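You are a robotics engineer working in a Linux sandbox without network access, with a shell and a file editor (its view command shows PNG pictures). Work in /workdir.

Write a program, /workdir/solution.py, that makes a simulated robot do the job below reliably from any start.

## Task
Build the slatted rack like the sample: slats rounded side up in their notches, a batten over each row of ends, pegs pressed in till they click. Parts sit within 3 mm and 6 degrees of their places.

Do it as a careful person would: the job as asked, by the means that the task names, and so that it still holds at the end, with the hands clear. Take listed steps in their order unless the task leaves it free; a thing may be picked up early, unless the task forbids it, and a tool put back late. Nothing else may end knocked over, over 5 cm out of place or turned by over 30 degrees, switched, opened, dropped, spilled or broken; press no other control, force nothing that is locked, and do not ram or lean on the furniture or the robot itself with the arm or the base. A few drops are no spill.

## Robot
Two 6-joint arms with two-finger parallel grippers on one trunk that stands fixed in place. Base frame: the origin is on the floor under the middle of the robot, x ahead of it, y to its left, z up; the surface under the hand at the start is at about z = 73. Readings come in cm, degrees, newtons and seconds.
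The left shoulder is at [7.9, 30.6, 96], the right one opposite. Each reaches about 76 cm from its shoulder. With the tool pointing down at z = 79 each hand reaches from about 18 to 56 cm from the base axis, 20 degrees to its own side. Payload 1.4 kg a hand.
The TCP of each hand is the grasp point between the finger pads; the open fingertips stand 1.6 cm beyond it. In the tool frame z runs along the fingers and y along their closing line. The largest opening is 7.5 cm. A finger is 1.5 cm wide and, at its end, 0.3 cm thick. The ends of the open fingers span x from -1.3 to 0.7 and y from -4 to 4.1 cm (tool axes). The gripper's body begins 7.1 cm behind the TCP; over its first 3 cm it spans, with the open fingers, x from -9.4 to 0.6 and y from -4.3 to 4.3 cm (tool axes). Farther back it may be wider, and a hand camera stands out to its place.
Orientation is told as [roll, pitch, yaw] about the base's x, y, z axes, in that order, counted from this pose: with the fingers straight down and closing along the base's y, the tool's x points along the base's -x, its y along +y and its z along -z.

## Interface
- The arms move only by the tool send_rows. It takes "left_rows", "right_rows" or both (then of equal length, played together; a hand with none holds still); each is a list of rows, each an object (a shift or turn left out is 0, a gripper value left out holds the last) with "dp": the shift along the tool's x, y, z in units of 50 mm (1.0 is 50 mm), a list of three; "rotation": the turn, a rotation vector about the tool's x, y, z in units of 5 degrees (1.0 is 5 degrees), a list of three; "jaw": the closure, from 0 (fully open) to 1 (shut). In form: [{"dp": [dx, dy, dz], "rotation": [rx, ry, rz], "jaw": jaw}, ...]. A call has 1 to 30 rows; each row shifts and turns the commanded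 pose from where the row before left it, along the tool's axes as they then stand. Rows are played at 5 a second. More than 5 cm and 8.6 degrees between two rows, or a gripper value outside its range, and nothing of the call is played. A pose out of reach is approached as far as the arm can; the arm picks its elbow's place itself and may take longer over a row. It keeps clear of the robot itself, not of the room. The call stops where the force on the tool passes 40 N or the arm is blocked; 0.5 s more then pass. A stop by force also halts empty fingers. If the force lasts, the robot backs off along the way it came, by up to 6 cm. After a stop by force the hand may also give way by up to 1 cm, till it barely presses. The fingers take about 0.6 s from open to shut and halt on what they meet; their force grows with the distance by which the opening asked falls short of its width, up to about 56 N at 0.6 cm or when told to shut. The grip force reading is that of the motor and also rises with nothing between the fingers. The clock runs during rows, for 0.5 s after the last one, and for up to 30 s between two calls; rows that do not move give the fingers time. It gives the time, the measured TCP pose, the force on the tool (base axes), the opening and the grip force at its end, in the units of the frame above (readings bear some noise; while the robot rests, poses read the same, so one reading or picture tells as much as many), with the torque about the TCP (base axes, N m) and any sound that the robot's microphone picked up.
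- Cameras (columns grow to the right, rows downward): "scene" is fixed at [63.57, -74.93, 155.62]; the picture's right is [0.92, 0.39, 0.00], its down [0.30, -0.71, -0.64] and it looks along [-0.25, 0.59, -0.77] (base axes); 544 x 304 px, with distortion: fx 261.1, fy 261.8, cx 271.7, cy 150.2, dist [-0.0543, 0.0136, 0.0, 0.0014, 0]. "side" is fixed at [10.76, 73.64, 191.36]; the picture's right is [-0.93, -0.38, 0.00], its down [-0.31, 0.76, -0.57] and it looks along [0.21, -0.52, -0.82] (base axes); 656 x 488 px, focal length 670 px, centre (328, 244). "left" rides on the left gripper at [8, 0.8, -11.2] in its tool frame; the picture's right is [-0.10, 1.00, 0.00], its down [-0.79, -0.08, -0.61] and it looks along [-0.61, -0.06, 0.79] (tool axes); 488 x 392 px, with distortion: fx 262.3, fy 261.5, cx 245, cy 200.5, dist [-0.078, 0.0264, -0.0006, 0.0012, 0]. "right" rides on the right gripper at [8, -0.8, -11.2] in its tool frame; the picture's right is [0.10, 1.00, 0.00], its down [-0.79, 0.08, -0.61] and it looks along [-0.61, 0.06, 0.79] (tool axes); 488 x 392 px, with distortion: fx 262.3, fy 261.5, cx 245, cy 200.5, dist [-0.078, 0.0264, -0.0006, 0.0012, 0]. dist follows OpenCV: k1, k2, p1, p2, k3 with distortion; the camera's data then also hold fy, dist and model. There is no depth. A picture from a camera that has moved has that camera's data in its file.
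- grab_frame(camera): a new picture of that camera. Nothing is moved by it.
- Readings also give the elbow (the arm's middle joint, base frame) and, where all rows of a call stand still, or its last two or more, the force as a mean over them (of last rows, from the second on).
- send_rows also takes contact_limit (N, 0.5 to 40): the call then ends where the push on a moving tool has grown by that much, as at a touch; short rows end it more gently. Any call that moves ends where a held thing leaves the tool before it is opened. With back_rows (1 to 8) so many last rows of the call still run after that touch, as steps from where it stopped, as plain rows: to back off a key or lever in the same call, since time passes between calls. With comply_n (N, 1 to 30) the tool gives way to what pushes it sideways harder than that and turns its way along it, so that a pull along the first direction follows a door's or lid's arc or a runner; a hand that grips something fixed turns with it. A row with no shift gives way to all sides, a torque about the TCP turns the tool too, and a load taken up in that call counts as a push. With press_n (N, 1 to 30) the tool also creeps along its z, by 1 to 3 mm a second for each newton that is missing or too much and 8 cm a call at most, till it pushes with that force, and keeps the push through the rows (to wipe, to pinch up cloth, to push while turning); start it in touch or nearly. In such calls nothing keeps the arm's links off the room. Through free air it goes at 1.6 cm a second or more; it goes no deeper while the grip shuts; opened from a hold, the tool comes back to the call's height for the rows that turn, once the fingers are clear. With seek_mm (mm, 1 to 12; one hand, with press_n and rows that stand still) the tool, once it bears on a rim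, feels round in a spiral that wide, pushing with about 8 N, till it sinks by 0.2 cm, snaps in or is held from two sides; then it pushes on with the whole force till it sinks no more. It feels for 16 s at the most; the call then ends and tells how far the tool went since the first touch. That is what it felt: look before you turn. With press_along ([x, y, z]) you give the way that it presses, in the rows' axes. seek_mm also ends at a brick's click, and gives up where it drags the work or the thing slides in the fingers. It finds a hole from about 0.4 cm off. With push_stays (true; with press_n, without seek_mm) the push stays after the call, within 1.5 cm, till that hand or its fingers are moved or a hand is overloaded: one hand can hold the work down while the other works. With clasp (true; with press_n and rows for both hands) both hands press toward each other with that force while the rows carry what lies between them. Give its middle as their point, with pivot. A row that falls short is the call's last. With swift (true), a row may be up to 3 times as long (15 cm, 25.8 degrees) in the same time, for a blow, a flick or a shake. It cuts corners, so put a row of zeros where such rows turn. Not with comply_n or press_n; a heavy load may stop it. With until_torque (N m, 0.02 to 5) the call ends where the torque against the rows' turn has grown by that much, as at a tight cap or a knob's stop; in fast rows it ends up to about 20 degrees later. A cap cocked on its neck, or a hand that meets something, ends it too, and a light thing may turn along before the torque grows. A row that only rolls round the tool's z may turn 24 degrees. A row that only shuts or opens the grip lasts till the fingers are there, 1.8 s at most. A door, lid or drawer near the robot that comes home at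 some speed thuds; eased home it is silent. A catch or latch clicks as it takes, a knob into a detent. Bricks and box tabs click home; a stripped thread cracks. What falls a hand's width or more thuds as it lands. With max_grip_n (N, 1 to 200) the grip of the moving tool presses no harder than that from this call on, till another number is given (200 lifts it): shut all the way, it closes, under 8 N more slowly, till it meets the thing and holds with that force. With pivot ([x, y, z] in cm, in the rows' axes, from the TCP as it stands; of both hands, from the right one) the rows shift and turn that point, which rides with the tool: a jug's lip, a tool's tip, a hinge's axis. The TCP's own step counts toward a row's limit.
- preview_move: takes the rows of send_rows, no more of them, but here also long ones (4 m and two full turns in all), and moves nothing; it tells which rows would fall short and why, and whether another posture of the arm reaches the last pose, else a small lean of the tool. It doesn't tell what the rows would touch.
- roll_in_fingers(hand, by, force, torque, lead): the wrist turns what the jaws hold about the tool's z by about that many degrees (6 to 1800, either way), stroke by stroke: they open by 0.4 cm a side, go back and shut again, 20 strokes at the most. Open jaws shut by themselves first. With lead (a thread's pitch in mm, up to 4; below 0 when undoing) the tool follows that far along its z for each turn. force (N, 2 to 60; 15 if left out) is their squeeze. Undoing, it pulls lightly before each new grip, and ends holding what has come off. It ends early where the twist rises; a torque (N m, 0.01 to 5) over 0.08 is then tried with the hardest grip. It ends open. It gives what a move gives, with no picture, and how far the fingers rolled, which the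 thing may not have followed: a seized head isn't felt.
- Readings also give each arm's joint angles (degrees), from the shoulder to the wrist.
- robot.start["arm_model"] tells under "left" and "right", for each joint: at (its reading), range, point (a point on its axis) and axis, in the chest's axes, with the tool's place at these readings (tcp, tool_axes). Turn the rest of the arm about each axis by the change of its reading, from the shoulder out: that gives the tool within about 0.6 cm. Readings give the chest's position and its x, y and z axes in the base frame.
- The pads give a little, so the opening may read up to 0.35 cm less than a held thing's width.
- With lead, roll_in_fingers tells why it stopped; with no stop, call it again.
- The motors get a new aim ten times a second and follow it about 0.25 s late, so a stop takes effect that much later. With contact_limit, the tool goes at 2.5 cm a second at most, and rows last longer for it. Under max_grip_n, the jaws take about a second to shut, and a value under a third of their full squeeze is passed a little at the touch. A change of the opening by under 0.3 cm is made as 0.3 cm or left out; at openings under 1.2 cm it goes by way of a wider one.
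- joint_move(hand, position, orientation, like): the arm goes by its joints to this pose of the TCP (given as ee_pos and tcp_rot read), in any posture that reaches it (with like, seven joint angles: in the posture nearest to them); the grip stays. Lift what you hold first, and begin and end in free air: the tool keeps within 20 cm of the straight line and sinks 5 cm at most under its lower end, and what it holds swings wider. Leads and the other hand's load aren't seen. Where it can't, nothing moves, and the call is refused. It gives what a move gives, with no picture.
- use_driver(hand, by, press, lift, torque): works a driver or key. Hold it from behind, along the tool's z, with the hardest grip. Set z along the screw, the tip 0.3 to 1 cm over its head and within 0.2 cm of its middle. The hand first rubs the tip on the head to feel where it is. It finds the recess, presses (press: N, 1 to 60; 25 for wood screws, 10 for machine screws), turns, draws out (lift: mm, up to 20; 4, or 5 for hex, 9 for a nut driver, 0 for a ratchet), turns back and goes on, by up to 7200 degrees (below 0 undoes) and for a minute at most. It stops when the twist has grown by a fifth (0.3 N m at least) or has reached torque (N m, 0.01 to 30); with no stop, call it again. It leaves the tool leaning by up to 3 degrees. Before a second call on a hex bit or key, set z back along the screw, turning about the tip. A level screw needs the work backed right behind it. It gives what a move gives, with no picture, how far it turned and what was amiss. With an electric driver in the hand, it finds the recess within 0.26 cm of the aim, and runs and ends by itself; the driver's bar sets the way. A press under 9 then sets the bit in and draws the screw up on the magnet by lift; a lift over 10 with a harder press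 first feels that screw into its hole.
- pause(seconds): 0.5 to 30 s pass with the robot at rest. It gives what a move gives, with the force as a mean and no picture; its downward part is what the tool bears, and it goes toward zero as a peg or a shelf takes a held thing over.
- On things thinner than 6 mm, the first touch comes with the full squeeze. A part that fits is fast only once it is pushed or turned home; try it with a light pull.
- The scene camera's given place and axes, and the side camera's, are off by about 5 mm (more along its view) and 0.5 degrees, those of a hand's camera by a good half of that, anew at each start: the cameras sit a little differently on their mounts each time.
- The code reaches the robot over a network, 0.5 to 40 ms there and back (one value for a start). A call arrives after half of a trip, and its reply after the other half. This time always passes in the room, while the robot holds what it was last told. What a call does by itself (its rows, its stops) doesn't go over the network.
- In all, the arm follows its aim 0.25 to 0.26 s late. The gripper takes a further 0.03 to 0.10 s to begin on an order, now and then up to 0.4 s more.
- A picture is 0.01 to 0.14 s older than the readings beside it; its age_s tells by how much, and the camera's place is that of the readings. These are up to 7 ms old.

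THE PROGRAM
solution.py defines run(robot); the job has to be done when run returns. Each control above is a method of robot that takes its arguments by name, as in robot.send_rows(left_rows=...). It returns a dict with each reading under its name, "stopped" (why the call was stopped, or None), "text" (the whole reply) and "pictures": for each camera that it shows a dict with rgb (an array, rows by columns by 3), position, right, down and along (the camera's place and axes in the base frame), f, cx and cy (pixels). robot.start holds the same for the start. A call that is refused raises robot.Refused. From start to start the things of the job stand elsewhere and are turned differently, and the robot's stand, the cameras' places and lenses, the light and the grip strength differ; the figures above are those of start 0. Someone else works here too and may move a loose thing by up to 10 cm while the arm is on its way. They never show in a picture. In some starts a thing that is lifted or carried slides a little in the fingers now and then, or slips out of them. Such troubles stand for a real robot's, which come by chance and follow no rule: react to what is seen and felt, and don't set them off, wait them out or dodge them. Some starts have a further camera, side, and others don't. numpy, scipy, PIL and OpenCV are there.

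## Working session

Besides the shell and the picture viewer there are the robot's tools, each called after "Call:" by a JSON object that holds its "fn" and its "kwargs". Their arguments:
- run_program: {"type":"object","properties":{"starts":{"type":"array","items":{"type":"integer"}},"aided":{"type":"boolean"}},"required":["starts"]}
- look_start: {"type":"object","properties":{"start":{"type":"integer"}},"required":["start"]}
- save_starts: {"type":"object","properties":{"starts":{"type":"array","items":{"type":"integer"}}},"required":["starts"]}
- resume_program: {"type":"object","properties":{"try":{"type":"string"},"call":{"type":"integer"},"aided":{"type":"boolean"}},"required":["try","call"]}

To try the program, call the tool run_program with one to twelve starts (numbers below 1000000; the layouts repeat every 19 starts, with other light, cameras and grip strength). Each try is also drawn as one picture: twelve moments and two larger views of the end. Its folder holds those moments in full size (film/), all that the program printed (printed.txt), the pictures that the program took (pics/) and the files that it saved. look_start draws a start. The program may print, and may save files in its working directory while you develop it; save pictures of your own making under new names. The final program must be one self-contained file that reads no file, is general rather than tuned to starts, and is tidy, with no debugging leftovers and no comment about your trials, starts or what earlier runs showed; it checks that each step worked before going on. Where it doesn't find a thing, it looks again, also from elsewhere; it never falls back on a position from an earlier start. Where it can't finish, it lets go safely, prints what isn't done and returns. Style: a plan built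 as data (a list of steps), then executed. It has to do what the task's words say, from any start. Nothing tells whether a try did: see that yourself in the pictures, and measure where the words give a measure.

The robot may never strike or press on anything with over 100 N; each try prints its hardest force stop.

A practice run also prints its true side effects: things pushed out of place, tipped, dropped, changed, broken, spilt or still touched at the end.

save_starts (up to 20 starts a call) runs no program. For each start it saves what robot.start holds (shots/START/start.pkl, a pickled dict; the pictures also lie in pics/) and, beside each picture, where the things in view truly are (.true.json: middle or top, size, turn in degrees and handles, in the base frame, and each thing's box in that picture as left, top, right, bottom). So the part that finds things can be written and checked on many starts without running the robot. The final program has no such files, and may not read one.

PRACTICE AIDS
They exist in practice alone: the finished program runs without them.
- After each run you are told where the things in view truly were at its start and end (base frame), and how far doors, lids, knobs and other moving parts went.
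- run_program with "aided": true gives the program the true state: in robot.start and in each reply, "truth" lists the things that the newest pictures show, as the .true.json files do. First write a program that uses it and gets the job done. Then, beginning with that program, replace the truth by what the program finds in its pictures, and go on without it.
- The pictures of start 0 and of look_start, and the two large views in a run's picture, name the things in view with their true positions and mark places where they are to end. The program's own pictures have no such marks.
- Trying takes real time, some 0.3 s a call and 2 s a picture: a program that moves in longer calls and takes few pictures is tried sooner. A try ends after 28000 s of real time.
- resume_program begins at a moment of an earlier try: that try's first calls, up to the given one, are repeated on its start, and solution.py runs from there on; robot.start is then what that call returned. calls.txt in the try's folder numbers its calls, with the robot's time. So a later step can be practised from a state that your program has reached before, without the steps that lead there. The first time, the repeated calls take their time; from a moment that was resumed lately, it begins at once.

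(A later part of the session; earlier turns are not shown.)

Call:
{"fn": "run_program", "kwargs": {"starts": [1,2,3,4,5,6,7,8,9,10,11,12], "aided": true}}

```text
start 1: the program ran to its end; ended at 1319 s after 761 calls; force stops 0; side effects: none; picture: runs/027_start1/film.png
truly, at the start (base frame, cm): notched rack frame middle [58.3, 1.2, 74.5], turned -96.0 degrees; wide green slat middle [61.5, 27.9, 73.6], turned -89.0 degrees; narrow pale slat middle [56.1, 41.3, 73.6], turned -95.0 degrees; narrow pale slat middle [57.0, 37.0, 73.6], turned -86.0 degrees; narrow pale slat middle [58.3, 32.3, 73.6], turned -90.0 degrees; wide green slat middle [57.4, -31.2, 73.6], turned -92.0 degrees; narrow pale slat middle [59.1, 22.6, 73.6], turned -92.0 degrees; narrow pale slat middle [55.8, -20.5, 73.6], turned -95.0 degrees; narrow pale slat middle [59.3, -44.2, 73.6], turned 89.0 degrees; wide green slat middle [56.7, -38.2, 73.6], turned -83.0 degrees; dark batten middle [35.0, 10.0, 73.5], turned -89.0 degrees; dark batten middle [42.0, 1.2, 73.5], turned -94.0 degrees; wooden peg middle [31.5, -30.7, 73.9], turned -76.0 degrees; wooden peg middle [43.6, -37.2, 73.9], turned 29.0 degrees; wooden peg middle [44.0, -43.4, 73.7], turned -90.0 degrees; wooden peg middle [62.7, -26.7, 73.7], turned -161.0 degrees
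truly, at the end (base frame, cm): notched rack frame middle [58.3, 1.2, 74.5], turned -96.0 degrees; wide green slat middle [59.7, 14.5, 75.4], turned -96.0 degrees; narrow pale slat middle [59.4, 11.2, 75.4], turned -96.0 degrees; narrow pale slat middle [59.0, 7.9, 75.4], turned -96.0 degrees; narrow pale slat middle [58.7, 4.5, 75.4], turned -96.0 degrees; wide green slat middle [58.4, 1.3, 75.4], turned -96.0 degrees; narrow pale slat middle [58.0, -2.1, 75.4], turned -96.0 degrees; narrow pale slat middle [57.7, -5.4, 75.4], turned -96.0 degrees; narrow pale slat middle [57.3, -8.7, 75.4], turned 84.0 degrees; wide green slat middle [57.0, -12.1, 75.4], turned -96.0 degrees; dark batten middle [49.6, 1.9, 76.6], turned -96.0 degrees; dark batten middle [66.8, 0.3, 76.6], turned -96.0 degrees; wooden peg middle [65.2, -15.8, 76.4], turned -95.0 degrees; wooden peg middle [43.6, -37.2, 73.9], turned 29.0 degrees; wooden peg middle [44.0, -43.4, 73.7], turned -90.0 degrees; wooden peg middle [68.4, 16.6, 77.4], turned 145.0 degrees
[stock 16: 15+0] | 122  peg is not where it was| [stock 130: 4+11] | 148  arm was blocked| [stock 156: 2+13] | 157  arm was blocked (hand on something outside)| [stock 165: 2+13] | 166  arm was blocked (hand on something outside)| [stock 174: 2+13] | 175  arm was blocked (hand on something outside)| [stock 183: 2+13] | 184  arm was blocked (hand on something outside)| [stock 192: 2+13] | 193  arm was blocked (hand on something outside)| [stock 201: 2+13] | 202  arm was blocked (hand on something outside)| | 202 Not done: press_peg (far left peg), set_peg (near |

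start 2: the program ran to its end; ended at 866 s after 478 calls; force stops 0; side effects: none; picture: runs/027_start2/film.png
truly, at the start (base frame, cm): notched rack frame middle [51.5, 0.0, 74.5], turned -90.0 degrees; wide green slat middle [50.9, 26.4, 73.6], turned -90.0 degrees; narrow pale slat middle [56.3, 41.0, 73.6], turned -95.0 degrees; narrow pale slat middle [52.3, 36.2, 73.6], turned -89.0 degrees; narrow pale slat middle [54.2, 31.2, 73.6], turned -83.0 degrees; wide green slat middle [52.5, -31.7, 73.6], turned -89.0 degrees; narrow pale slat middle [51.8, 21.0, 73.6], turned -97.0 degrees; narrow pale slat middle [63.1, -20.5, 73.6], turned -92.0 degrees; narrow pale slat middle [53.7, -27.7, 73.6], turned -92.0 degrees; wide green slat middle [55.7, -35.6, 73.6], turned -90.0 degrees; dark batten middle [27.9, -17.3, 73.5], turned 93.0 degrees; dark batten middle [37.1, 14.2, 73.5], turned -94.0 degrees; wooden peg middle [40.0, -44.7, 73.9], turned 180.0 degrees; wooden peg middle [64.6, -41.4, 73.9], turned -62.0 degrees; wooden peg middle [34.6, -17.4, 73.7], turned -83.0 degrees; wooden peg middle [40.5, -36.7, 73.7], turned -31.0 degrees
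truly, at the end (base frame, cm): notched rack frame middle [51.4, 0.0, 74.5], turned -90.0 degrees; wide green slat middle [50.9, 26.4, 73.6], turned -90.0 degrees; narrow pale slat middle [51.5, 6.7, 75.4], turned -90.0 degrees; narrow pale slat middle [51.5, 3.3, 75.4], turned -90.0 degrees; narrow pale slat middle [51.4, -3.4, 75.4], turned -90.0 degrees; wide green slat middle [51.5, 0.0, 75.4], turned -90.0 degrees; narrow pale slat middle [51.5, -6.7, 75.4], turned -90.0 degrees; narrow pale slat middle [63.1, -20.5, 73.6], turned -92.0 degrees; narrow pale slat middle [51.5, -10.1, 75.4], turned -90.0 degrees; wide green slat middle [51.5, -13.4, 75.4], turned -90.0 degrees; dark batten middle [27.9, -17.3, 73.5], turned 93.0 degrees; dark batten middle [37.1, 14.2, 73.5], turned -94.0 degrees; wooden peg middle [40.0, -44.7, 73.9], turned 180.0 degrees; wooden peg middle [64.6, -41.4, 73.9], turned -62.0 degrees; wooden peg middle [34.6, -17.4, 73.7], turned -83.0 degrees; wooden peg middle [40.5, -36.7, 73.7], turned -31.0 degrees
| 16  left camera sees too little of frame| [stock 40: 14+0] | 41  green slat is not where it was| [stock 57: 14+0] | 108  no pale slat can be brought to its place| [stock 124: 7+7] | 124  no pale slat can be brought to its place| [stock 140: 7+7] | 140  no pale slat can be brought to its place| [stock 156: 7+7] | 156  no pale slat can be brought to its place| [stock 172: 7+7] | 172  no pale slat can be brought to its place| [stock 188: 7+7] | 188  no pale slat can be brought to its place| | 188 g (far right peg), press_peg (far right peg), set_|

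start 3: the program ran to its end; ended at 698 s after 409 calls; force stops 0; side effects: sl peg3 is still touched; picture: runs/027_start3/film.png
truly, at the start (base frame, cm): notched rack frame middle [52.7, -4.2, 74.5], turned 90.0 degrees; wide green slat middle [48.4, 21.9, 73.6], turned -92.0 degrees; narrow pale slat middle [43.8, 37.1, 73.6], turned -78.0 degrees; narrow pale slat middle [39.4, 31.8, 73.6], turned -88.0 degrees; narrow pale slat middle [57.3, 27.5, 73.6], turned -90.0 degrees; wide green slat middle [46.8, -37.7, 73.6], turned -94.0 degrees; narrow pale slat middle [54.6, 17.1, 73.6], turned -89.0 degrees; narrow pale slat middle [53.3, -27.9, 73.6], turned -85.0 degrees; narrow pale slat middle [57.1, -32.6, 73.6], turned -86.0 degrees; wide green slat middle [49.4, -43.9, 73.6], turned -94.0 degrees; dark batten middle [31.2, -1.6, 73.5], turned -87.0 degrees; dark batten middle [38.4, -7.4, 73.5], turned -89.0 degrees; wooden peg middle [29.4, -32.4, 73.9], turned 22.0 degrees; wooden peg middle [59.2, -51.7, 73.9], turned -168.0 degrees; wooden peg middle [27.0, -46.1, 73.7], turned 70.0 degrees; wooden peg middle [38.9, -28.4, 73.7], turned 154.0 degrees
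truly, at the end (base frame, cm): notched rack frame middle [52.7, -4.2, 74.5], turned 90.0 degrees; wide green slat middle [52.8, 9.1, 75.4], turned -90.0 degrees; narrow pale slat middle [52.8, 5.8, 75.4], turned -90.0 degrees; narrow pale slat middle [52.8, 2.5, 75.4], turned -90.0 degrees; narrow pale slat middle [52.8, -0.9, 75.4], turned -90.0 degrees; wide green slat middle [52.7, -4.2, 75.4], turned -91.0 degrees; narrow pale slat middle [52.7, -7.5, 75.4], turned -91.0 degrees; narrow pale slat middle [52.7, -10.9, 75.4], turned -90.0 degrees; narrow pale slat middle [52.6, -14.3, 75.4], turned -90.0 degrees; wide green slat middle [52.6, -17.6, 75.4], turned -91.0 degrees; dark batten middle [44.3, -4.2, 76.6], turned -90.0 degrees; dark batten middle [61.1, -4.2, 76.6], turned -90.0 degrees; wooden peg middle [29.4, -32.4, 73.9], turned 22.0 degrees; wooden peg middle [59.2, -51.7, 73.9], turned -168.0 degrees; wooden peg middle [61.1, -20.6, 76.3], turned -118.0 degrees; wooden peg middle [39.2, -28.4, 78.2], turned 146.0 degrees
[stock 16: 15+0] | 45  green slat is not where it was| [stock 53: 11+4] | 123  peg lies badly in fingers| | 123  right arm does not reach| | 123  right arm does not reach| | 123  right arm does not reach| | 123  right arm does not reach| | 123  right arm does not reach| | 123  right arm does not reach| Traceback (most recent call last):
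  File "solution.py", line 1727, in run
    try: _run(Counting(robot))
         ~~~~^^^^^^^^^^^^^^^^^
  File "solution.py", line 1667, in run
    clear_hands(bench)
    ~~~~~~~~~~~^^^^^^^
  File "solution.py", line 1623, in clear_hands
    arm.move([above(arm.tool, 3)], 0.3, touching=True)
    ~~~~~~~~^^^^^^^^^^^^^^^^^^^^^^^^^^^^^^^^^^^^^^^^^^
  File "solution.py", line 682, in move
    raise Setback(f"the {self.side} arm does not reach")
<run_path>.Setback: the right arm does not reach

start 4: the program ran to its end; ended at 1021 s after 576 calls; force stops 0; side effects: none; picture: runs/027_start4/film.png
truly, at the start (base frame, cm): notched rack frame middle [56.8, -9.3, 74.5], turned -91.0 degrees; wide green slat middle [47.4, 17.1, 73.6], turned 82.0 degrees; narrow pale slat middle [45.6, 31.5, 73.6], turned -83.0 degrees; narrow pale slat middle [52.8, 27.2, 73.6], turned -89.0 degrees; narrow pale slat middle [52.3, 23.7, 73.6], turned -90.0 degrees; wide green slat middle [69.0, -46.5, 73.6], turned -86.0 degrees; narrow pale slat middle [52.1, 11.8, 73.6], turned -96.0 degrees; narrow pale slat middle [54.2, -29.3, 73.6], turned -91.0 degrees; narrow pale slat middle [62.7, -40.1, 73.6], turned -97.0 degrees; wide green slat middle [40.8, -55.5, 73.6], turned 104.0 degrees; dark batten middle [32.9, -6.5, 73.5], turned -90.0 degrees; dark batten middle [38.6, -7.3, 73.5], turned -90.0 degrees; wooden peg middle [61.3, -55.3, 73.9], turned -93.0 degrees; wooden peg middle [34.6, -32.7, 73.9], turned -43.0 degrees; wooden peg middle [49.3, -47.6, 73.7], turned 130.0 degrees; wooden peg middle [56.0, -49.5, 73.7], turned -36.0 degrees
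truly, at the end (base frame, cm): notched rack frame middle [56.6, -9.3, 74.5], turned -91.0 degrees; wide green slat middle [56.8, 4.0, 75.4], turned 89.0 degrees; narrow pale slat middle [56.7, 0.8, 75.4], turned -91.0 degrees; narrow pale slat middle [56.8, -2.7, 75.4], turned -90.0 degrees; narrow pale slat middle [56.7, -6.0, 75.4], turned -90.0 degrees; wide green slat middle [56.7, -9.3, 75.4], turned -91.0 degrees; narrow pale slat middle [56.6, -16.1, 75.4], turned -91.0 degrees; narrow pale slat middle [56.7, -12.7, 75.4], turned -91.0 degrees; narrow pale slat middle [56.6, -19.4, 75.4], turned -90.0 degrees; wide green slat middle [56.6, -22.7, 75.4], turned 90.0 degrees; dark batten middle [48.1, -9.2, 76.6], turned -90.0 degrees; dark batten middle [65.4, -9.7, 76.6], turned -90.0 degrees; wooden peg middle [61.3, -55.3, 73.9], turned -93.0 degrees; wooden peg middle [34.6, -32.7, 73.9], turned -43.0 degrees; wooden peg middle [49.3, -47.6, 73.7], turned 130.0 degrees; wooden peg middle [56.0, -49.5, 73.7], turned -36.0 degrees
[stock 15: 15+0] | 23  pale slat is not where it was| [stock 31: 14+1] | 52  pale slat is not to be seen in fingers| [stock 60: 12+3] | 115  frame is not where it was| [stock 123: 5+10] | 127  frame is not where it was| [stock 135: 5+10] | 139  frame is not where it was| [stock 147: 5+10] | 159  right arm is held back| [stock 167: 4+11] | 169  right arm does not reach| [stock 177: 3+12] | 179  far right peg did not click| | 179 Not done: press_peg (far right peg), set_peg (far |

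start 5: the program ran to its end; ended at 1328 s after 739 calls; force stops 0; side effects: none; picture: runs/027_start5/film.png
truly, at the start (base frame, cm): notched rack frame middle [55.1, -1.4, 74.5], turned -88.0 degrees; wide green slat middle [58.2, 26.8, 73.6], turned -92.0 degrees; narrow pale slat middle [56.4, 43.0, 73.6], turned -108.0 degrees; narrow pale slat middle [68.0, 33.8, 73.6], turned -92.0 degrees; narrow pale slat middle [40.1, 35.2, 73.6], turned 166.0 degrees; wide green slat middle [55.8, -41.5, 73.6], turned 88.0 degrees; narrow pale slat middle [59.8, 22.5, 73.6], turned -85.0 degrees; narrow pale slat middle [55.0, -22.2, 73.6], turned -93.0 degrees; narrow pale slat middle [56.0, -26.3, 73.6], turned -94.0 degrees; wide green slat middle [53.7, -32.7, 73.6], turned -81.0 degrees; dark batten middle [34.7, 4.1, 73.5], turned -95.0 degrees; dark batten middle [41.8, 0.0, 73.5], turned -90.0 degrees; wooden peg middle [35.5, -28.6, 73.9], turned -95.0 degrees; wooden peg middle [40.3, -46.5, 73.9], turned -105.0 degrees; wooden peg middle [43.3, -39.0, 73.7], turned 65.0 degrees; wooden peg middle [35.2, -17.4, 73.7], turned 121.0 degrees
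truly, at the end (base frame, cm): notched rack frame middle [55.1, -1.4, 74.5], turned -89.0 degrees; wide green slat middle [54.8, 11.9, 75.4], turned -89.0 degrees; narrow pale slat middle [54.9, 8.6, 75.4], turned -88.0 degrees; narrow pale slat middle [55.0, 5.3, 75.4], turned -89.0 degrees; narrow pale slat middle [55.1, 1.9, 75.4], turned 91.0 degrees; wide green slat middle [55.5, -14.8, 75.4], turned 91.0 degrees; narrow pale slat middle [55.3, -4.8, 75.4], turned -88.0 degrees; narrow pale slat middle [55.4, -8.1, 75.4], turned -88.0 degrees; narrow pale slat middle [55.4, -11.5, 75.4], turned -89.0 degrees; wide green slat middle [55.2, -1.4, 75.4], turned -88.0 degrees; dark batten middle [46.6, -1.6, 76.6], turned -89.0 degrees; dark batten middle [63.7, -1.2, 76.6], turned -89.0 degrees; wooden peg middle [35.5, -28.6, 73.9], turned -95.0 degrees; wooden peg middle [64.1, -17.5, 76.4], turned -105.0 degrees; wooden peg middle [46.9, -17.9, 76.4], turned -60.0 degrees; wooden peg middle [63.3, 15.1, 76.3], turned 80.0 degrees
[stock 16: 15+0] | 18  held thing left tool| [stock 34: 14+0] | 74  pale slat is not where it was| [stock 82: 10+5] | 159  arm was blocked| [stock 167: 2+13] | 177  peg is out of reach| [stock 185: 1+14] | 186  peg is out of reach| [stock 202: 0+14] | 203  no peg can be brought to its place| [stock 211: 1+14] | 212  peg is out of reach| [stock 220: 1+14] | 221  peg is out of reach| | 221 Not done: set_peg (near left peg), press_peg (near|

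start 6: the program ran to its end; ended at 191 s after 102 calls; force stops 0; side effects: sl slat5 is still touched; picture: runs/027_start6/film.png
truly, at the start (base frame, cm): notched rack frame middle [56.5, -5.0, 74.5], turned -90.0 degrees; wide green slat middle [48.7, 22.1, 73.6], turned 85.0 degrees; narrow pale slat middle [42.7, 38.0, 73.6], turned -94.0 degrees; narrow pale slat middle [56.5, 32.6, 73.6], turned -86.0 degrees; narrow pale slat middle [42.3, 28.2, 73.6], turned -87.0 degrees; wide green slat middle [56.0, -36.1, 73.6], turned -92.0 degrees; narrow pale slat middle [56.9, 17.0, 73.6], turned 87.0 degrees; narrow pale slat middle [67.3, -27.2, 73.6], turned 89.0 degrees; narrow pale slat middle [59.0, -32.2, 73.6], turned -88.0 degrees; wide green slat middle [65.3, -46.2, 73.6], turned -61.0 degrees; dark batten middle [33.0, -7.7, 73.5], turned -85.0 degrees; dark batten middle [41.2, -8.6, 73.5], turned -82.0 degrees; wooden peg middle [45.3, -42.6, 73.9], turned 149.0 degrees; wooden peg middle [51.0, -27.6, 73.9], turned -133.0 degrees; wooden peg middle [52.8, -46.9, 73.7], turned -104.0 degrees; wooden peg middle [32.3, -40.1, 73.7], turned -29.0 degrees
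truly, at the end (base frame, cm): notched rack frame middle [56.4, -5.1, 74.5], turned -90.0 degrees; wide green slat middle [48.7, 22.1, 73.6], turned 85.0 degrees; narrow pale slat middle [42.7, 38.0, 73.6], turned -94.0 degrees; narrow pale slat middle [56.5, 32.6, 73.6], turned -86.0 degrees; narrow pale slat middle [42.3, 28.2, 73.6], turned -87.0 degrees; wide green slat middle [56.0, -36.1, 73.6], turned -92.0 degrees; narrow pale slat middle [56.4, -15.2, 77.5], turned 90.0 degrees; narrow pale slat middle [67.3, -27.2, 73.6], turned 89.0 degrees; narrow pale slat middle [59.0, -32.2, 73.6], turned -88.0 degrees; wide green slat middle [56.5, -18.5, 75.4], turned -90.0 degrees; dark batten middle [33.0, -7.7, 73.5], turned -85.0 degrees; dark batten middle [41.2, -8.6, 73.5], turned -82.0 degrees; wooden peg middle [45.3, -42.6, 73.9], turned 149.0 degrees; wooden peg middle [51.0, -27.6, 73.9], turned -133.0 degrees; wooden peg middle [52.8, -46.9, 73.7], turned -104.0 degrees; wooden peg middle [32.3, -40.1, 73.7], turned -29.0 degrees
[stock 24: 11+0] | 37  pale slat is not to be seen in fingers| | 37  no free spot for pale slat| | 37  left arm does not reach| | 37  left arm does not reach| | 37  left arm does not reach| | 37  left arm does not reach| | 37  left arm does not reach| | 37  left arm does not reach| Traceback (most recent call last):
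  File "solution.py", line 1727, in run
    try: _run(Counting(robot))
         ~~~~^^^^^^^^^^^^^^^^^
  File "solution.py", line 1667, in run
    clear_hands(bench)
    ~~~~~~~~~~~^^^^^^^
  File "solution.py", line 1623, in clear_hands
    arm.move([above(arm.tool, 3)], 0.3, touching=True)
    ~~~~~~~~^^^^^^^^^^^^^^^^^^^^^^^^^^^^^^^^^^^^^^^^^^
  File "solution.py", line 682, in move
    raise Setback(f"the {self.side} arm does not reach")
<run_path>.Setback: the left arm does not reach

start 7: the program ran to its end; ended at 660 s after 390 calls; force stops 0; side effects: none; picture: runs/027_start7/film.png
truly, at the start (base frame, cm): notched rack frame middle [51.5, 2.7, 74.5], turned -88.0 degrees; wide green slat middle [48.6, 33.1, 73.6], turned -87.0 degrees; narrow pale slat middle [72.6, 38.1, 73.6], turned 41.0 degrees; narrow pale slat middle [42.7, 45.4, 73.6], turned -101.0 degrees; narrow pale slat middle [54.9, 38.9, 73.6], turned -94.0 degrees; wide green slat middle [54.6, -25.9, 73.6], turned -92.0 degrees; narrow pale slat middle [40.9, 28.9, 73.6], turned 88.0 degrees; narrow pale slat middle [51.5, -17.5, 73.6], turned -90.0 degrees; narrow pale slat middle [54.4, -21.5, 73.6], turned -90.0 degrees; wide green slat middle [64.5, -33.6, 73.6], turned -92.0 degrees; dark batten middle [30.1, 1.8, 73.5], turned -94.0 degrees; dark batten middle [36.3, 4.9, 73.5], turned -87.0 degrees; wooden peg middle [48.5, -33.6, 73.9], turned 174.0 degrees; wooden peg middle [62.4, -39.4, 73.9], turned 86.0 degrees; wooden peg middle [29.7, -39.6, 73.7], turned 25.0 degrees; wooden peg middle [27.7, -30.9, 73.7], turned -105.0 degrees
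truly, at the end (base frame, cm): notched rack frame middle [51.5, 2.6, 74.5], turned -88.0 degrees; wide green slat middle [48.6, 33.1, 73.6], turned -87.0 degrees; narrow pale slat middle [72.6, 38.1, 73.6], turned 41.0 degrees; narrow pale slat middle [51.3, 9.3, 75.4], turned -88.0 degrees; narrow pale slat middle [51.4, 6.0, 75.4], turned -88.0 degrees; wide green slat middle [51.5, 2.6, 75.4], turned -88.0 degrees; narrow pale slat middle [51.7, -0.8, 75.4], turned 92.0 degrees; narrow pale slat middle [51.8, -4.1, 75.4], turned -88.0 degrees; narrow pale slat middle [51.9, -7.4, 75.4], turned -88.0 degrees; wide green slat middle [52.0, -10.7, 75.4], turned -88.0 degrees; dark batten middle [30.1, 1.8, 73.5], turned -94.0 degrees; dark batten middle [36.3, 4.9, 73.5], turned -87.0 degrees; wooden peg middle [48.5, -33.6, 73.9], turned 174.0 degrees; wooden peg middle [62.4, -39.4, 73.9], turned 86.0 degrees; wooden peg middle [29.7, -39.6, 73.7], turned 25.0 degrees; wooden peg middle [27.7, -30.9, 73.7], turned -105.0 degrees
[stock 24: 14+0] | 75  no pale slat can be brought to its place| [stock 91: 7+7] | 91  no pale slat can be brought to its place| [stock 107: 7+7] | 107  no pale slat can be brought to its place| [stock 115: 8+7] | 115  pale slat is out of reach| [stock 123: 8+7] | 123  pale slat is out of reach| [stock 131: 8+7] | 131  pale slat is out of reach| [stock 139: 8+7] | 139  pale slat is out of reach| [stock 147: 8+7] | 147  pale slat is out of reach| | 147 g (far right peg), press_peg (far right peg), set_|

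start 8: the program ran to its end; ended at 1064 s after 671 calls; force stops 0; side effects: none; picture: runs/027_start8/film.png
truly, at the start (base frame, cm): notched rack frame middle [48.8, -10.6, 74.5], turned -88.0 degrees; wide green slat middle [47.1, 16.4, 73.6], turned -93.0 degrees; narrow pale slat middle [42.6, 34.5, 73.6], turned -120.0 degrees; narrow pale slat middle [51.2, 26.2, 73.6], turned -86.0 degrees; narrow pale slat middle [38.1, 21.8, 73.6], turned 90.0 degrees; wide green slat middle [42.1, -41.5, 73.6], turned -97.0 degrees; narrow pale slat middle [51.9, 11.2, 73.6], turned -80.0 degrees; narrow pale slat middle [49.2, -33.7, 73.6], turned -91.0 degrees; narrow pale slat middle [46.5, -37.0, 73.6], turned -89.0 degrees; wide green slat middle [66.0, -47.8, 73.6], turned -91.0 degrees; dark batten middle [26.4, -2.6, 73.5], turned -93.0 degrees; dark batten middle [32.5, -10.2, 73.5], turned -89.0 degrees; wooden peg middle [22.7, -29.8, 73.9], turned -53.0 degrees; wooden peg middle [23.9, -47.9, 73.9], turned -38.0 degrees; wooden peg middle [46.2, -52.9, 73.7], turned 149.0 degrees; wooden peg middle [33.1, -54.3, 73.7], turned 13.0 degrees
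truly, at the end (base frame, cm): notched rack frame middle [48.8, -10.6, 74.5], turned -88.0 degrees; wide green slat middle [48.3, 2.7, 75.4], turned -88.0 degrees; narrow pale slat middle [48.5, -0.6, 75.4], turned -88.0 degrees; narrow pale slat middle [48.6, -3.9, 75.4], turned -88.0 degrees; narrow pale slat middle [48.7, -7.3, 75.4], turned 92.0 degrees; wide green slat middle [48.9, -10.7, 75.4], turned -88.0 degrees; narrow pale slat middle [49.0, -14.0, 75.4], turned -88.0 degrees; narrow pale slat middle [49.1, -17.4, 75.4], turned -88.0 degrees; narrow pale slat middle [49.3, -20.7, 75.4], turned -88.0 degrees; wide green slat middle [49.4, -24.0, 75.4], turned -88.0 degrees; dark batten middle [40.3, -10.9, 76.6], turned -87.0 degrees; dark batten middle [57.3, -10.3, 76.6], turned -88.0 degrees; wooden peg middle [22.7, -29.8, 73.9], turned -53.0 degrees; wooden peg middle [23.9, -47.9, 73.9], turned -38.0 degrees; wooden peg middle [46.2, -52.9, 73.7], turned 149.0 degrees; wooden peg middle [58.0, -26.6, 76.4], turned -105.0 degrees
| 16  left camera sees too little of frame| [stock 32: 15+0] | 123  right arm stopped: out of reach| [stock 131: 3+12] | 132  right arm stopped: out of reach| [stock 140: 2+13] | 142  far left peg did not click| [stock 150: 2+13] | 152  far left peg did not click| [stock 160: 2+13] | 162  far left peg did not click| [stock 170: 2+13] | 172  far left peg did not click| [stock 180: 2+13] | 182  far left peg did not click| | 182 Not done: press_peg (far left peg), set_peg (near |

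start 9: the program ran to its end; ended at 558 s after 339 calls; force stops 0; side effects: none; picture: runs/027_start9/film.png
truly, at the start (base frame, cm): notched rack frame middle [53.3, -1.5, 74.5], turned -93.0 degrees; wide green slat middle [61.8, 21.7, 73.6], turned -77.0 degrees; narrow pale slat middle [40.8, 45.1, 73.6], turned -118.0 degrees; narrow pale slat middle [46.7, 37.5, 73.6], turned -89.0 degrees; narrow pale slat middle [39.7, 29.6, 73.6], turned -104.0 degrees; wide green slat middle [50.5, -31.3, 73.6], turned -91.0 degrees; narrow pale slat middle [38.2, 22.0, 73.6], turned -98.0 degrees; narrow pale slat middle [51.5, -23.6, 73.6], turned -93.0 degrees; narrow pale slat middle [52.5, -27.3, 73.6], turned -92.0 degrees; wide green slat middle [52.0, -39.7, 73.6], turned -91.0 degrees; dark batten middle [31.0, -0.1, 73.5], turned -95.0 degrees; dark batten middle [39.2, -6.2, 73.5], turned -90.0 degrees; wooden peg middle [48.2, -46.2, 73.9], turned 18.0 degrees; wooden peg middle [36.8, -44.2, 73.9], turned -59.0 degrees; wooden peg middle [28.2, -26.3, 73.7], turned 81.0 degrees; wooden peg middle [30.9, -42.5, 73.7], turned 35.0 degrees
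truly, at the end (base frame, cm): notched rack frame middle [53.3, -1.6, 74.5], turned -93.0 degrees; wide green slat middle [61.8, 21.7, 73.6], turned -77.0 degrees; narrow pale slat middle [40.8, 45.1, 73.6], turned -118.0 degrees; narrow pale slat middle [46.7, 37.5, 73.6], turned -89.0 degrees; narrow pale slat middle [53.6, 1.7, 75.4], turned -93.0 degrees; wide green slat middle [53.3, -1.5, 75.4], turned -93.0 degrees; narrow pale slat middle [53.2, -4.9, 75.4], turned -93.0 degrees; narrow pale slat middle [53.0, -8.2, 75.4], turned -93.0 degrees; narrow pale slat middle [52.8, -11.6, 75.4], turned -93.0 degrees; wide green slat middle [52.6, -14.9, 75.4], turned -93.0 degrees; dark batten middle [31.0, -0.1, 73.5], turned -95.0 degrees; dark batten middle [39.2, -6.2, 73.5], turned -90.0 degrees; wooden peg middle [48.2, -46.2, 73.9], turned 18.0 degrees; wooden peg middle [36.8, -44.2, 73.9], turned -59.0 degrees; wooden peg middle [28.2, -26.3, 73.7], turned 81.0 degrees; wooden peg middle [30.9, -42.5, 73.7], turned 35.0 degrees
[stock 16: 15+0] | 31  pale slat is not where it was| [stock 39: 13+2] | 69  pale slat is not where it was| [stock 77: 9+6] | 78  pale slat is not where it was| [stock 86: 9+6] | 88  pale slat is not where it was| [stock 96: 9+6] | 97  pale slat is not where it was| [stock 105: 9+6] | 106  pale slat is not where it was| [stock 114: 9+6] | 115  pale slat is not where it was| [stock 123: 9+6] | 125  pale slat is not where it was| | 125 g (far right peg), press_peg (far right peg), set_|

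start 10: the program ran to its end; ended at 631 s after 388 calls; force stops 0; side effects: none; picture: runs/027_start10/film.png
truly, at the start (base frame, cm): notched rack frame middle [46.9, 4.5, 74.5], turned -89.0 degrees; wide green slat middle [33.3, 31.2, 73.6], turned -93.0 degrees; narrow pale slat middle [56.8, 41.4, 73.6], turned -60.0 degrees; narrow pale slat middle [35.7, 41.8, 73.6], turned -71.0 degrees; narrow pale slat middle [60.5, 30.6, 73.6], turned -84.0 degrees; wide green slat middle [44.5, -27.6, 73.6], turned -96.0 degrees; narrow pale slat middle [54.1, 49.2, 73.6], turned 90.0 degrees; narrow pale slat middle [47.7, -16.9, 73.6], turned -94.0 degrees; narrow pale slat middle [42.4, -23.1, 73.6], turned -87.0 degrees; wide green slat middle [46.2, -35.2, 73.6], turned 83.0 degrees; dark batten middle [26.0, 3.9, 73.5], turned -95.0 degrees; dark batten middle [32.3, 3.9, 73.5], turned -92.0 degrees; wooden peg middle [26.6, -38.4, 73.9], turned -127.0 degrees; wooden peg middle [22.8, -32.8, 73.9], turned 55.0 degrees; wooden peg middle [44.1, -42.0, 73.7], turned -20.0 degrees; wooden peg middle [23.7, -25.7, 73.7], turned -63.0 degrees
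truly, at the end (base frame, cm): notched rack frame middle [46.9, 4.3, 74.5], turned -89.0 degrees; wide green slat middle [33.3, 31.2, 73.6], turned -93.0 degrees; narrow pale slat middle [46.9, 7.7, 75.4], turned -89.0 degrees; narrow pale slat middle [46.9, 11.0, 75.4], turned -89.0 degrees; narrow pale slat middle [47.0, 1.0, 75.4], turned -89.0 degrees; wide green slat middle [47.0, 4.4, 75.4], turned -89.0 degrees; narrow pale slat middle [46.8, 14.4, 75.4], turned 91.0 degrees; narrow pale slat middle [47.1, -2.3, 75.4], turned -89.0 degrees; narrow pale slat middle [47.1, -5.7, 75.4], turned -89.0 degrees; wide green slat middle [47.2, -9.0, 75.4], turned 91.0 degrees; dark batten middle [26.0, 3.9, 73.5], turned -95.0 degrees; dark batten middle [32.3, 3.9, 73.5], turned -92.0 degrees; wooden peg middle [26.6, -38.4, 73.9], turned -127.0 degrees; wooden peg middle [22.8, -32.8, 73.9], turned 55.0 degrees; wooden peg middle [44.1, -42.0, 73.7], turned -20.0 degrees; wooden peg middle [23.7, -25.7, 73.7], turned -63.0 degrees
[stock 16: 15+0] | 74  left arm stopped: out of reach| [stock 82: 7+8] | 83  left arm stopped: out of reach| [stock 91: 7+8] | 91  left arm stopped: out of reach| [stock 99: 7+8] | 99  left arm stopped: out of reach| [stock 107: 7+8] | 108  left arm stopped: out of reach| [stock 116: 7+8] | 116  left arm stopped: out of reach| [stock 124: 7+8] | 125  left arm stopped: out of reach| [stock 133: 7+8] | 133  left arm stopped: out of reach| | 133 g (far right peg), press_peg (far right peg), set_|

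start 11: the program ran to its end; ended at 581 s after 347 calls; force stops 0; side effects: none; picture: runs/027_start11/film.png
truly, at the start (base frame, cm): notched rack frame middle [56.0, 3.9, 74.5], turned -92.0 degrees; wide green slat middle [61.6, 32.0, 73.6], turned -86.0 degrees; narrow pale slat middle [42.2, 50.1, 73.6], turned -112.0 degrees; narrow pale slat middle [69.0, 45.0, 73.6], turned 98.0 degrees; narrow pale slat middle [55.3, 37.3, 73.6], turned -87.0 degrees; wide green slat middle [66.0, -26.9, 73.6], turned -92.0 degrees; narrow pale slat middle [55.7, 24.9, 73.6], turned -87.0 degrees; narrow pale slat middle [47.7, -40.2, 73.6], turned -71.0 degrees; narrow pale slat middle [57.3, -21.6, 73.6], turned 81.0 degrees; wide green slat middle [61.2, -32.5, 73.6], turned -98.0 degrees; dark batten middle [35.4, 7.2, 73.5], turned -83.0 degrees; dark batten middle [41.8, 5.0, 73.5], turned -90.0 degrees; wooden peg middle [46.6, -32.5, 73.9], turned -128.0 degrees; wooden peg middle [36.5, -14.7, 73.9], turned 40.0 degrees; wooden peg middle [30.4, -32.7, 73.7], turned -82.0 degrees; wooden peg middle [44.4, -20.5, 73.7], turned 13.0 degrees
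truly, at the end (base frame, cm): notched rack frame middle [55.9, 3.9, 74.5], turned -93.0 degrees; wide green slat middle [61.6, 32.0, 73.6], turned -86.0 degrees; narrow pale slat middle [42.2, 50.1, 73.6], turned -112.0 degrees; narrow pale slat middle [56.1, 10.6, 75.4], turned 87.0 degrees; narrow pale slat middle [56.1, 7.2, 75.4], turned -92.0 degrees; wide green slat middle [55.9, 3.9, 75.4], turned -93.0 degrees; narrow pale slat middle [55.8, 0.5, 75.4], turned -92.0 degrees; narrow pale slat middle [55.5, -6.1, 75.4], turned -93.0 degrees; narrow pale slat middle [55.6, -2.8, 75.4], turned 88.0 degrees; wide green slat middle [55.4, -9.5, 75.4], turned -93.0 degrees; dark batten middle [35.4, 7.2, 73.5], turned -83.0 degrees; dark batten middle [41.8, 5.0, 73.5], turned -90.0 degrees; wooden peg middle [46.6, -32.5, 73.9], turned -128.0 degrees; wooden peg middle [36.5, -14.7, 73.9], turned 40.0 degrees; wooden peg middle [30.4, -32.7, 73.7], turned -82.0 degrees; wooden peg middle [44.4, -20.5, 73.7], turned 13.0 degrees
[stock 16: 15+0] | 68  pale slat is out of reach| [stock 76: 8+7] | 76  pale slat is out of reach| [stock 84: 8+7] | 84  pale slat is out of reach| [stock 92: 8+7] | 92  pale slat is out of reach| [stock 100: 8+7] | 100  pale slat is out of reach| [stock 108: 8+7] | 108  pale slat is out of reach| [stock 116: 8+7] | 116  pale slat is out of reach| [stock 124: 8+7] | 124  pale slat is out of reach| | 124 g (far right peg), press_peg (far right peg), set_|

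start 12: the program ran to its end; ended at 848 s after 485 calls; force stops 0; side effects: none; picture: runs/027_start12/film.png
truly, at the start (base frame, cm): notched rack frame middle [56.5, 0.0, 74.5], turned -90.0 degrees; wide green slat middle [61.5, 28.2, 73.6], turned 84.0 degrees; narrow pale slat middle [72.1, 43.7, 73.6], turned 58.0 degrees; narrow pale slat middle [43.0, 34.5, 73.6], turned -176.0 degrees; narrow pale slat middle [58.4, 34.3, 73.6], turned -99.0 degrees; wide green slat middle [61.3, -34.4, 73.6], turned 77.0 degrees; narrow pale slat middle [59.8, 21.0, 73.6], turned -97.0 degrees; narrow pale slat middle [57.5, -20.2, 73.6], turned -91.0 degrees; narrow pale slat middle [57.2, -28.8, 73.6], turned -90.0 degrees; wide green slat middle [44.2, -36.6, 73.6], turned 0.0 degrees; dark batten middle [36.9, 25.0, 73.5], turned 88.0 degrees; dark batten middle [41.8, 0.0, 73.5], turned -90.0 degrees; wooden peg middle [55.5, -44.6, 73.9], turned -96.0 degrees; wooden peg middle [34.3, -21.0, 73.9], turned 14.0 degrees; wooden peg middle [49.1, -36.9, 73.7], turned -104.0 degrees; wooden peg middle [34.9, -12.3, 73.7], turned -102.0 degrees
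truly, at the end (base frame, cm): notched rack frame middle [56.4, 0.0, 74.5], turned -90.0 degrees; wide green slat middle [61.5, 28.2, 73.6], turned 84.0 degrees; narrow pale slat middle [72.1, 43.7, 73.6], turned 58.0 degrees; narrow pale slat middle [56.5, 3.3, 75.4], turned -90.0 degrees; narrow pale slat middle [56.5, 6.6, 75.4], turned -90.0 degrees; wide green slat middle [56.5, 0.0, 75.4], turned 90.0 degrees; narrow pale slat middle [56.5, -3.4, 75.4], turned -90.0 degrees; narrow pale slat middle [56.5, -6.7, 75.4], turned -90.0 degrees; narrow pale slat middle [56.5, -10.1, 75.4], turned -90.0 degrees; wide green slat middle [56.5, -13.4, 75.4], turned -90.0 degrees; dark batten middle [36.9, 25.0, 73.5], turned 88.0 degrees; dark batten middle [41.8, 0.0, 73.5], turned -90.0 degrees; wooden peg middle [55.5, -44.6, 73.9], turned -96.0 degrees; wooden peg middle [34.3, -21.0, 73.9], turned 14.0 degrees; wooden peg middle [49.1, -36.9, 73.7], turned -104.0 degrees; wooden peg middle [34.9, -12.3, 73.7], turned -102.0 degrees
[stock 24: 14+0] | 76  no pale slat can be brought to its place| [stock 92: 7+7] | 92  no pale slat can be brought to its place| [stock 108: 7+7] | 108  no pale slat can be brought to its place| [stock 124: 7+7] | 124  no pale slat can be brought to its place| [stock 140: 7+7] | 140  no pale slat can be brought to its place| [stock 156: 7+7] | 156  no pale slat can be brought to its place| [stock 172: 7+7] | 172  no pale slat can be brought to its place| [stock 188: 7+7] | 188  no pale slat can be brought to its place| | 188 g (far right peg), press_peg (far right peg), set_|
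```

```bash
cd /workdir && ls && wc -l src/*.py && cat src/a_base.py src/b_shapes.py
```

```text
devlib.py
exp1.py
exp2.py
exp3.py
exp4.py
exp5.py
exp6.py
exp7.py
kin.py
pics
runs
shots
solution.py
src
start0
tmp
vis0.py
vis1.py
   74 src/a_base.py
  140 src/b_shapes.py
  271 src/c_vision.py
  254 src/d_arm.py
  340 src/e_bench.py
  515 src/f_steps.py
   75 src/g_plan.py
   60 src/x_dev.py
 1729 total
"""Builds the slatted rack: nine slats, two battens, four pegs.

Lengths are in cm. A pose is a 4 x 4 matrix. The hand cameras find every part by fitting
its drawing to the edges in a picture, and steer it to its place relative to the frame.
"""
import itertools
import re

import cv2
import numpy as np
from scipy.optimize import least_squares
from scipy.spatial import ConvexHull
from scipy.spatial.transform import Rotation

norm = np.linalg.norm


class Setback(Exception):
    """A step did not work out; it may be tried again."""


# ---------------------------------------------------------------- poses

def pose(rotation=np.eye(3), position=(0, 0, 0)):
    matrix = np.eye(4)
    matrix[:3, :3], matrix[:3, 3] = rotation, position
    return matrix


def shift(x=0.0, y=0.0, z=0.0):
    return pose(position=(x, y, z))


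def twist(vector):
    """The pose for a shift (first three numbers) and a rotation vector (last three)."""
    return pose(cv2.Rodrigues(np.array(vector[3:], float))[0], vector[:3])


def turn(axis, degrees):
    return twist(np.radians(degrees) * np.eye(6)[3 + "xyz".index(axis)])


def untwist(matrix):
    return np.r_[matrix[:3, 3], Rotation.from_matrix(matrix[:3, :3]).as_rotvec()]


def inverse(matrix):
    return pose(matrix[:3, :3].T, -matrix[:3, :3].T @ matrix[:3, 3])


def apply(matrix, points):
    return np.asarray(points, float) @ matrix[:3, :3].T + matrix[:3, 3]


def squared_up(rotation):
    left, _, right = np.linalg.svd(rotation)
    return left @ right


def heading(matrix):
    return np.degrees(np.arctan2(matrix[1, 0], matrix[0, 0]))


def blend(start, end, share):
    return start @ twist(untwist(inverse(start) @ end) * share)


FINGERS_DOWN = pose(np.diag([-1.0, 1.0, -1.0]))


def hand_pose(position, yaw=0.0, lean=0.0, roll=0.0):
    """A tool pose; with a positive lean the fingers point ahead and the camera sinks."""
    return shift(*position) @ turn("z", yaw) @ turn("y", -lean) @ turn("x", roll) @ FINGERS_DOWN


# ---------------------------------------------------------------- drawings of the parts

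class Shape:
    """Convex solids of one colour, with points along their edges and holes (x, y, z, radius)."""

    def __init__(self, solids, colour, holes=(), gap=0.5):
        self.colour, self.holes = np.log(colour), holes
        self.solids, self.corners = solids, np.vstack(solids)
        faces, points, tangents = [], [], []
        for corners in map(np.array, solids):
            hull = ConvexHull(corners)
            faces.append(np.unique(hull.equations.round(6), axis=0))
            for i, triangle in enumerate(hull.simplices):
                for k, j in enumerate(hull.neighbors[i]):
                    if i < j and norm(hull.equations[i] - hull.equations[j]) > 1e-4:
                        a, b = corners[np.delete(triangle, k)]
                        count = int(norm(b - a) / gap + 0.7)
                        points += [a + (b - a) * (n + 0.5) / count for n in range(count)]
                        tangents += [(b - a) / norm(b - a)] * count
        for (x, y, z, radius), angle in itertools.product(holes, np.arange(16) * np.pi / 8):
            points.append((x + radius * np.cos(angle), y + radius * np.sin(angle), z))
            tangents.append((-np.sin(angle), np.cos(angle), 0))
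        self.points, self.tangents = np.array(points), np.array(tangents)
        self.faces = faces
        self.bounds = np.array([(np.min(solid, 0), np.max(solid, 0)) for solid in solids])

    def cast(self, origin, rays):
        """How far each ray goes to the shape, the normal there, and whether it is in a hole."""
        depth, normal = np.full(len(rays), np.inf), np.zeros((len(rays), 3))
        slabs = (self.bounds - origin).astype(np.float32)[..., None] / rays.T.astype(np.float32)
        near, far = slabs.min(1).max(1), slabs.max(1).min(1)
        for faces, passing in zip(self.faces, (near <= far) & (far > 0)):
            i = np.flatnonzero(passing)
            if len(i):
                slope = rays[i] @ faces[:, :3].T
                reach = -(faces[:, :3] @ origin + faces[:, 3]) / slope
                entries = np.where(slope < 0, reach, -np.inf)
                entry, leave = entries.max(1), np.where(slope > 0, reach, np.inf).min(1)
                hit = (0 < entry) & (entry < leave) & (entry < depth[i])
                depth[i[hit]], normal[i[hit]] = entry[hit], faces[entries[hit].argmax(1), :3]
        spot = origin + np.minimum(depth, 1e3)[:, None] * rays
        hollow = np.zeros(len(rays), bool)
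        for x, y, z, radius in self.holes:
            hollow |= (norm(spot[:, :2] - (x, y), axis=1) < radius) & (abs(spot[:, 2] - z) < 0.01)
        return depth, normal, hollow


def box(xs, ys, zs):
    return np.array(list(itertools.product(xs, ys, zs)), float)


def turned(*profile):
    """A solid turned about x from (x, radius) pairs."""
    angles = np.arange(20) * np.pi / 10
    return np.array([(x, r * np.cos(a), r * np.sin(a)) for x, r in profile for a in angles])


TABLE_COLOUR, HOLE_COLOUR = np.log((140, 135, 120)), np.log((35, 24, 16))
FRAME_HALF, FRAME_TOP, NOTCH_FLOOR, NOTCH_PITCH = (10.0, 17.6), 3.0, 1.75, 3.359
HOLE_X, HOLE_Y = 8.6, 16.32
SLAT_HALF, SLAT_TOP, BATTEN_HALF, BATTEN_TOP = 9.3, 1.2, 17.6, 1.1
PEG_HEAD, PEG_TIP, PEG_RADIUS, PEG_RESTS = 0.7, 3.5, 0.9, (0, 12.5)
WIDTH = {"green slat": 2.0, "pale slat": 1.3, "batten": 2.4, "peg": 2 * PEG_RADIUS}
PATTERN = (["green slat"] + ["pale slat"] * 3) * 2 + ["green slat"]
NOTCH_Y = (np.arange(len(PATTERN)) - len(PATTERN) // 2) * NOTCH_PITCH


def frame_shape():
    (half_x, half_y), rail, wall, bar = FRAME_HALF, 7.2, 9.425, 15.05
    halves = np.array([WIDTH[kind] / 2 + 0.07 for kind in PATTERN])
    solids = []
    for s in (-1, 1):
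        solids.append(box((-half_x, half_x), (s * bar, s * half_y), (0, FRAME_TOP)))
        solids.append(box((s * rail, s * half_x), (-bar, bar), (0, NOTCH_FLOOR)))
        solids.append(box((s * wall, s * half_x), (-bar, bar), (NOTCH_FLOOR, FRAME_TOP)))
        for tooth in zip(np.r_[-bar, NOTCH_Y + halves], np.r_[NOTCH_Y - halves, bar]):
            crown = tooth + np.array([0.12, -0.12]) * (np.abs(tooth) < bar)
            solids.append(np.vstack([box((s * rail, s * wall), tooth, (NOTCH_FLOOR, FRAME_TOP - 0.18)),
                                     box((s * rail, s * wall), crown, [FRAME_TOP])]))
    holes = [(x, y, FRAME_TOP, 0.45) for x in (-HOLE_X, HOLE_X) for y in (-HOLE_Y, HOLE_Y)]
    return Shape(solids, (150, 105, 68), holes, gap=0.7)


def slat_shape(width, colour, side=0.85):
    across = np.linspace(-1, 1, 7)
    outline = [(-1, 0), (1, 0)] + list(zip(across, SLAT_TOP - (SLAT_TOP - side) * across ** 2))
    corners = [(x, y * width / 2, z) for x in (-SLAT_HALF, SLAT_HALF) for y, z in outline]
    return Shape([corners], colour, gap=0.3)


def batten_shape(hole=0.48):
    half = WIDTH["batten"] / 2
    solid = box((-BATTEN_HALF, BATTEN_HALF), (-half, half), (0, BATTEN_TOP))
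    return Shape([solid], (130, 88, 65), [(x, 0, BATTEN_TOP, hole) for x in (-HOLE_Y, HOLE_Y)], 0.4)


def peg_shape(top=0.7, chamfer=0.3, under=PEG_HEAD, shank=0.39, taper=0.5, tip=0.22):
    head = turned((-PEG_HEAD, top), (chamfer - PEG_HEAD, PEG_RADIUS), (under, PEG_RADIUS))
    stem = turned((under, shank), (PEG_TIP - taper, shank), (PEG_TIP, tip))
    return Shape([head, stem], (190, 150, 95), gap=0.15)


SHAPES = {"frame": frame_shape(), "batten": batten_shape(), "peg": peg_shape(),
          "green slat": slat_shape(WIDTH["green slat"], (120, 150, 55)),
          "pale slat": slat_shape(WIDTH["pale slat"], (215, 195, 130))}


def finger_solids(opening, sections):
    """Both fingers, from their cross sections (z, far x, near x, inner y, outer y)."""
    rings = [box(xs, ys, [z]) for z, xs, ys in ((s[0], s[1:3], s[3:]) for s in sections)]
    pieces = [np.vstack(pair) + (0, opening / 2, 0) for pair in zip(rings, rings[1:])]
    return pieces + [piece * (1, -1, 1) for piece in pieces]


def fingertips_shape():
    shape = Shape(finger_solids(FULL_OPENING, FINGER[:3]), (45, 45, 43), gap=0.2)
    low = shape.points[:, 2] > -2.2
    shape.points, shape.tangents = shape.points[low], shape.tangents[low]
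    return shape


FULL_OPENING = 7.5
FINGER = [(1.6, -0.62, 0.6, 0, 0.27), (-1.14, -2.67, 0.67, 0, 0.69), (-3.5, -4.56, 0.62, 0.13, 1.7),
          (-4.8, -5.6, 0.6, 0.2, 2.35), (-6.4, -7, 0.6, 0.3, 2.5)]
PALM = box((-9.4, 0.6), (-4.4, 4.4), (-10.1, -6.4))
SHAPES["fingertips"] = fingertips_shape()


class Thing:
    """A part of some kind at some pose; score tells how well its edges were found."""

    def __init__(self, kind, where, score=0.0, certainty=None):
        self.kind, self.pose, self.score, self.certainty = kind, where, score, certainty
        self.shape = SHAPES[kind]

    @property
    def centre(self):
        return self.pose[:3, 3]
```

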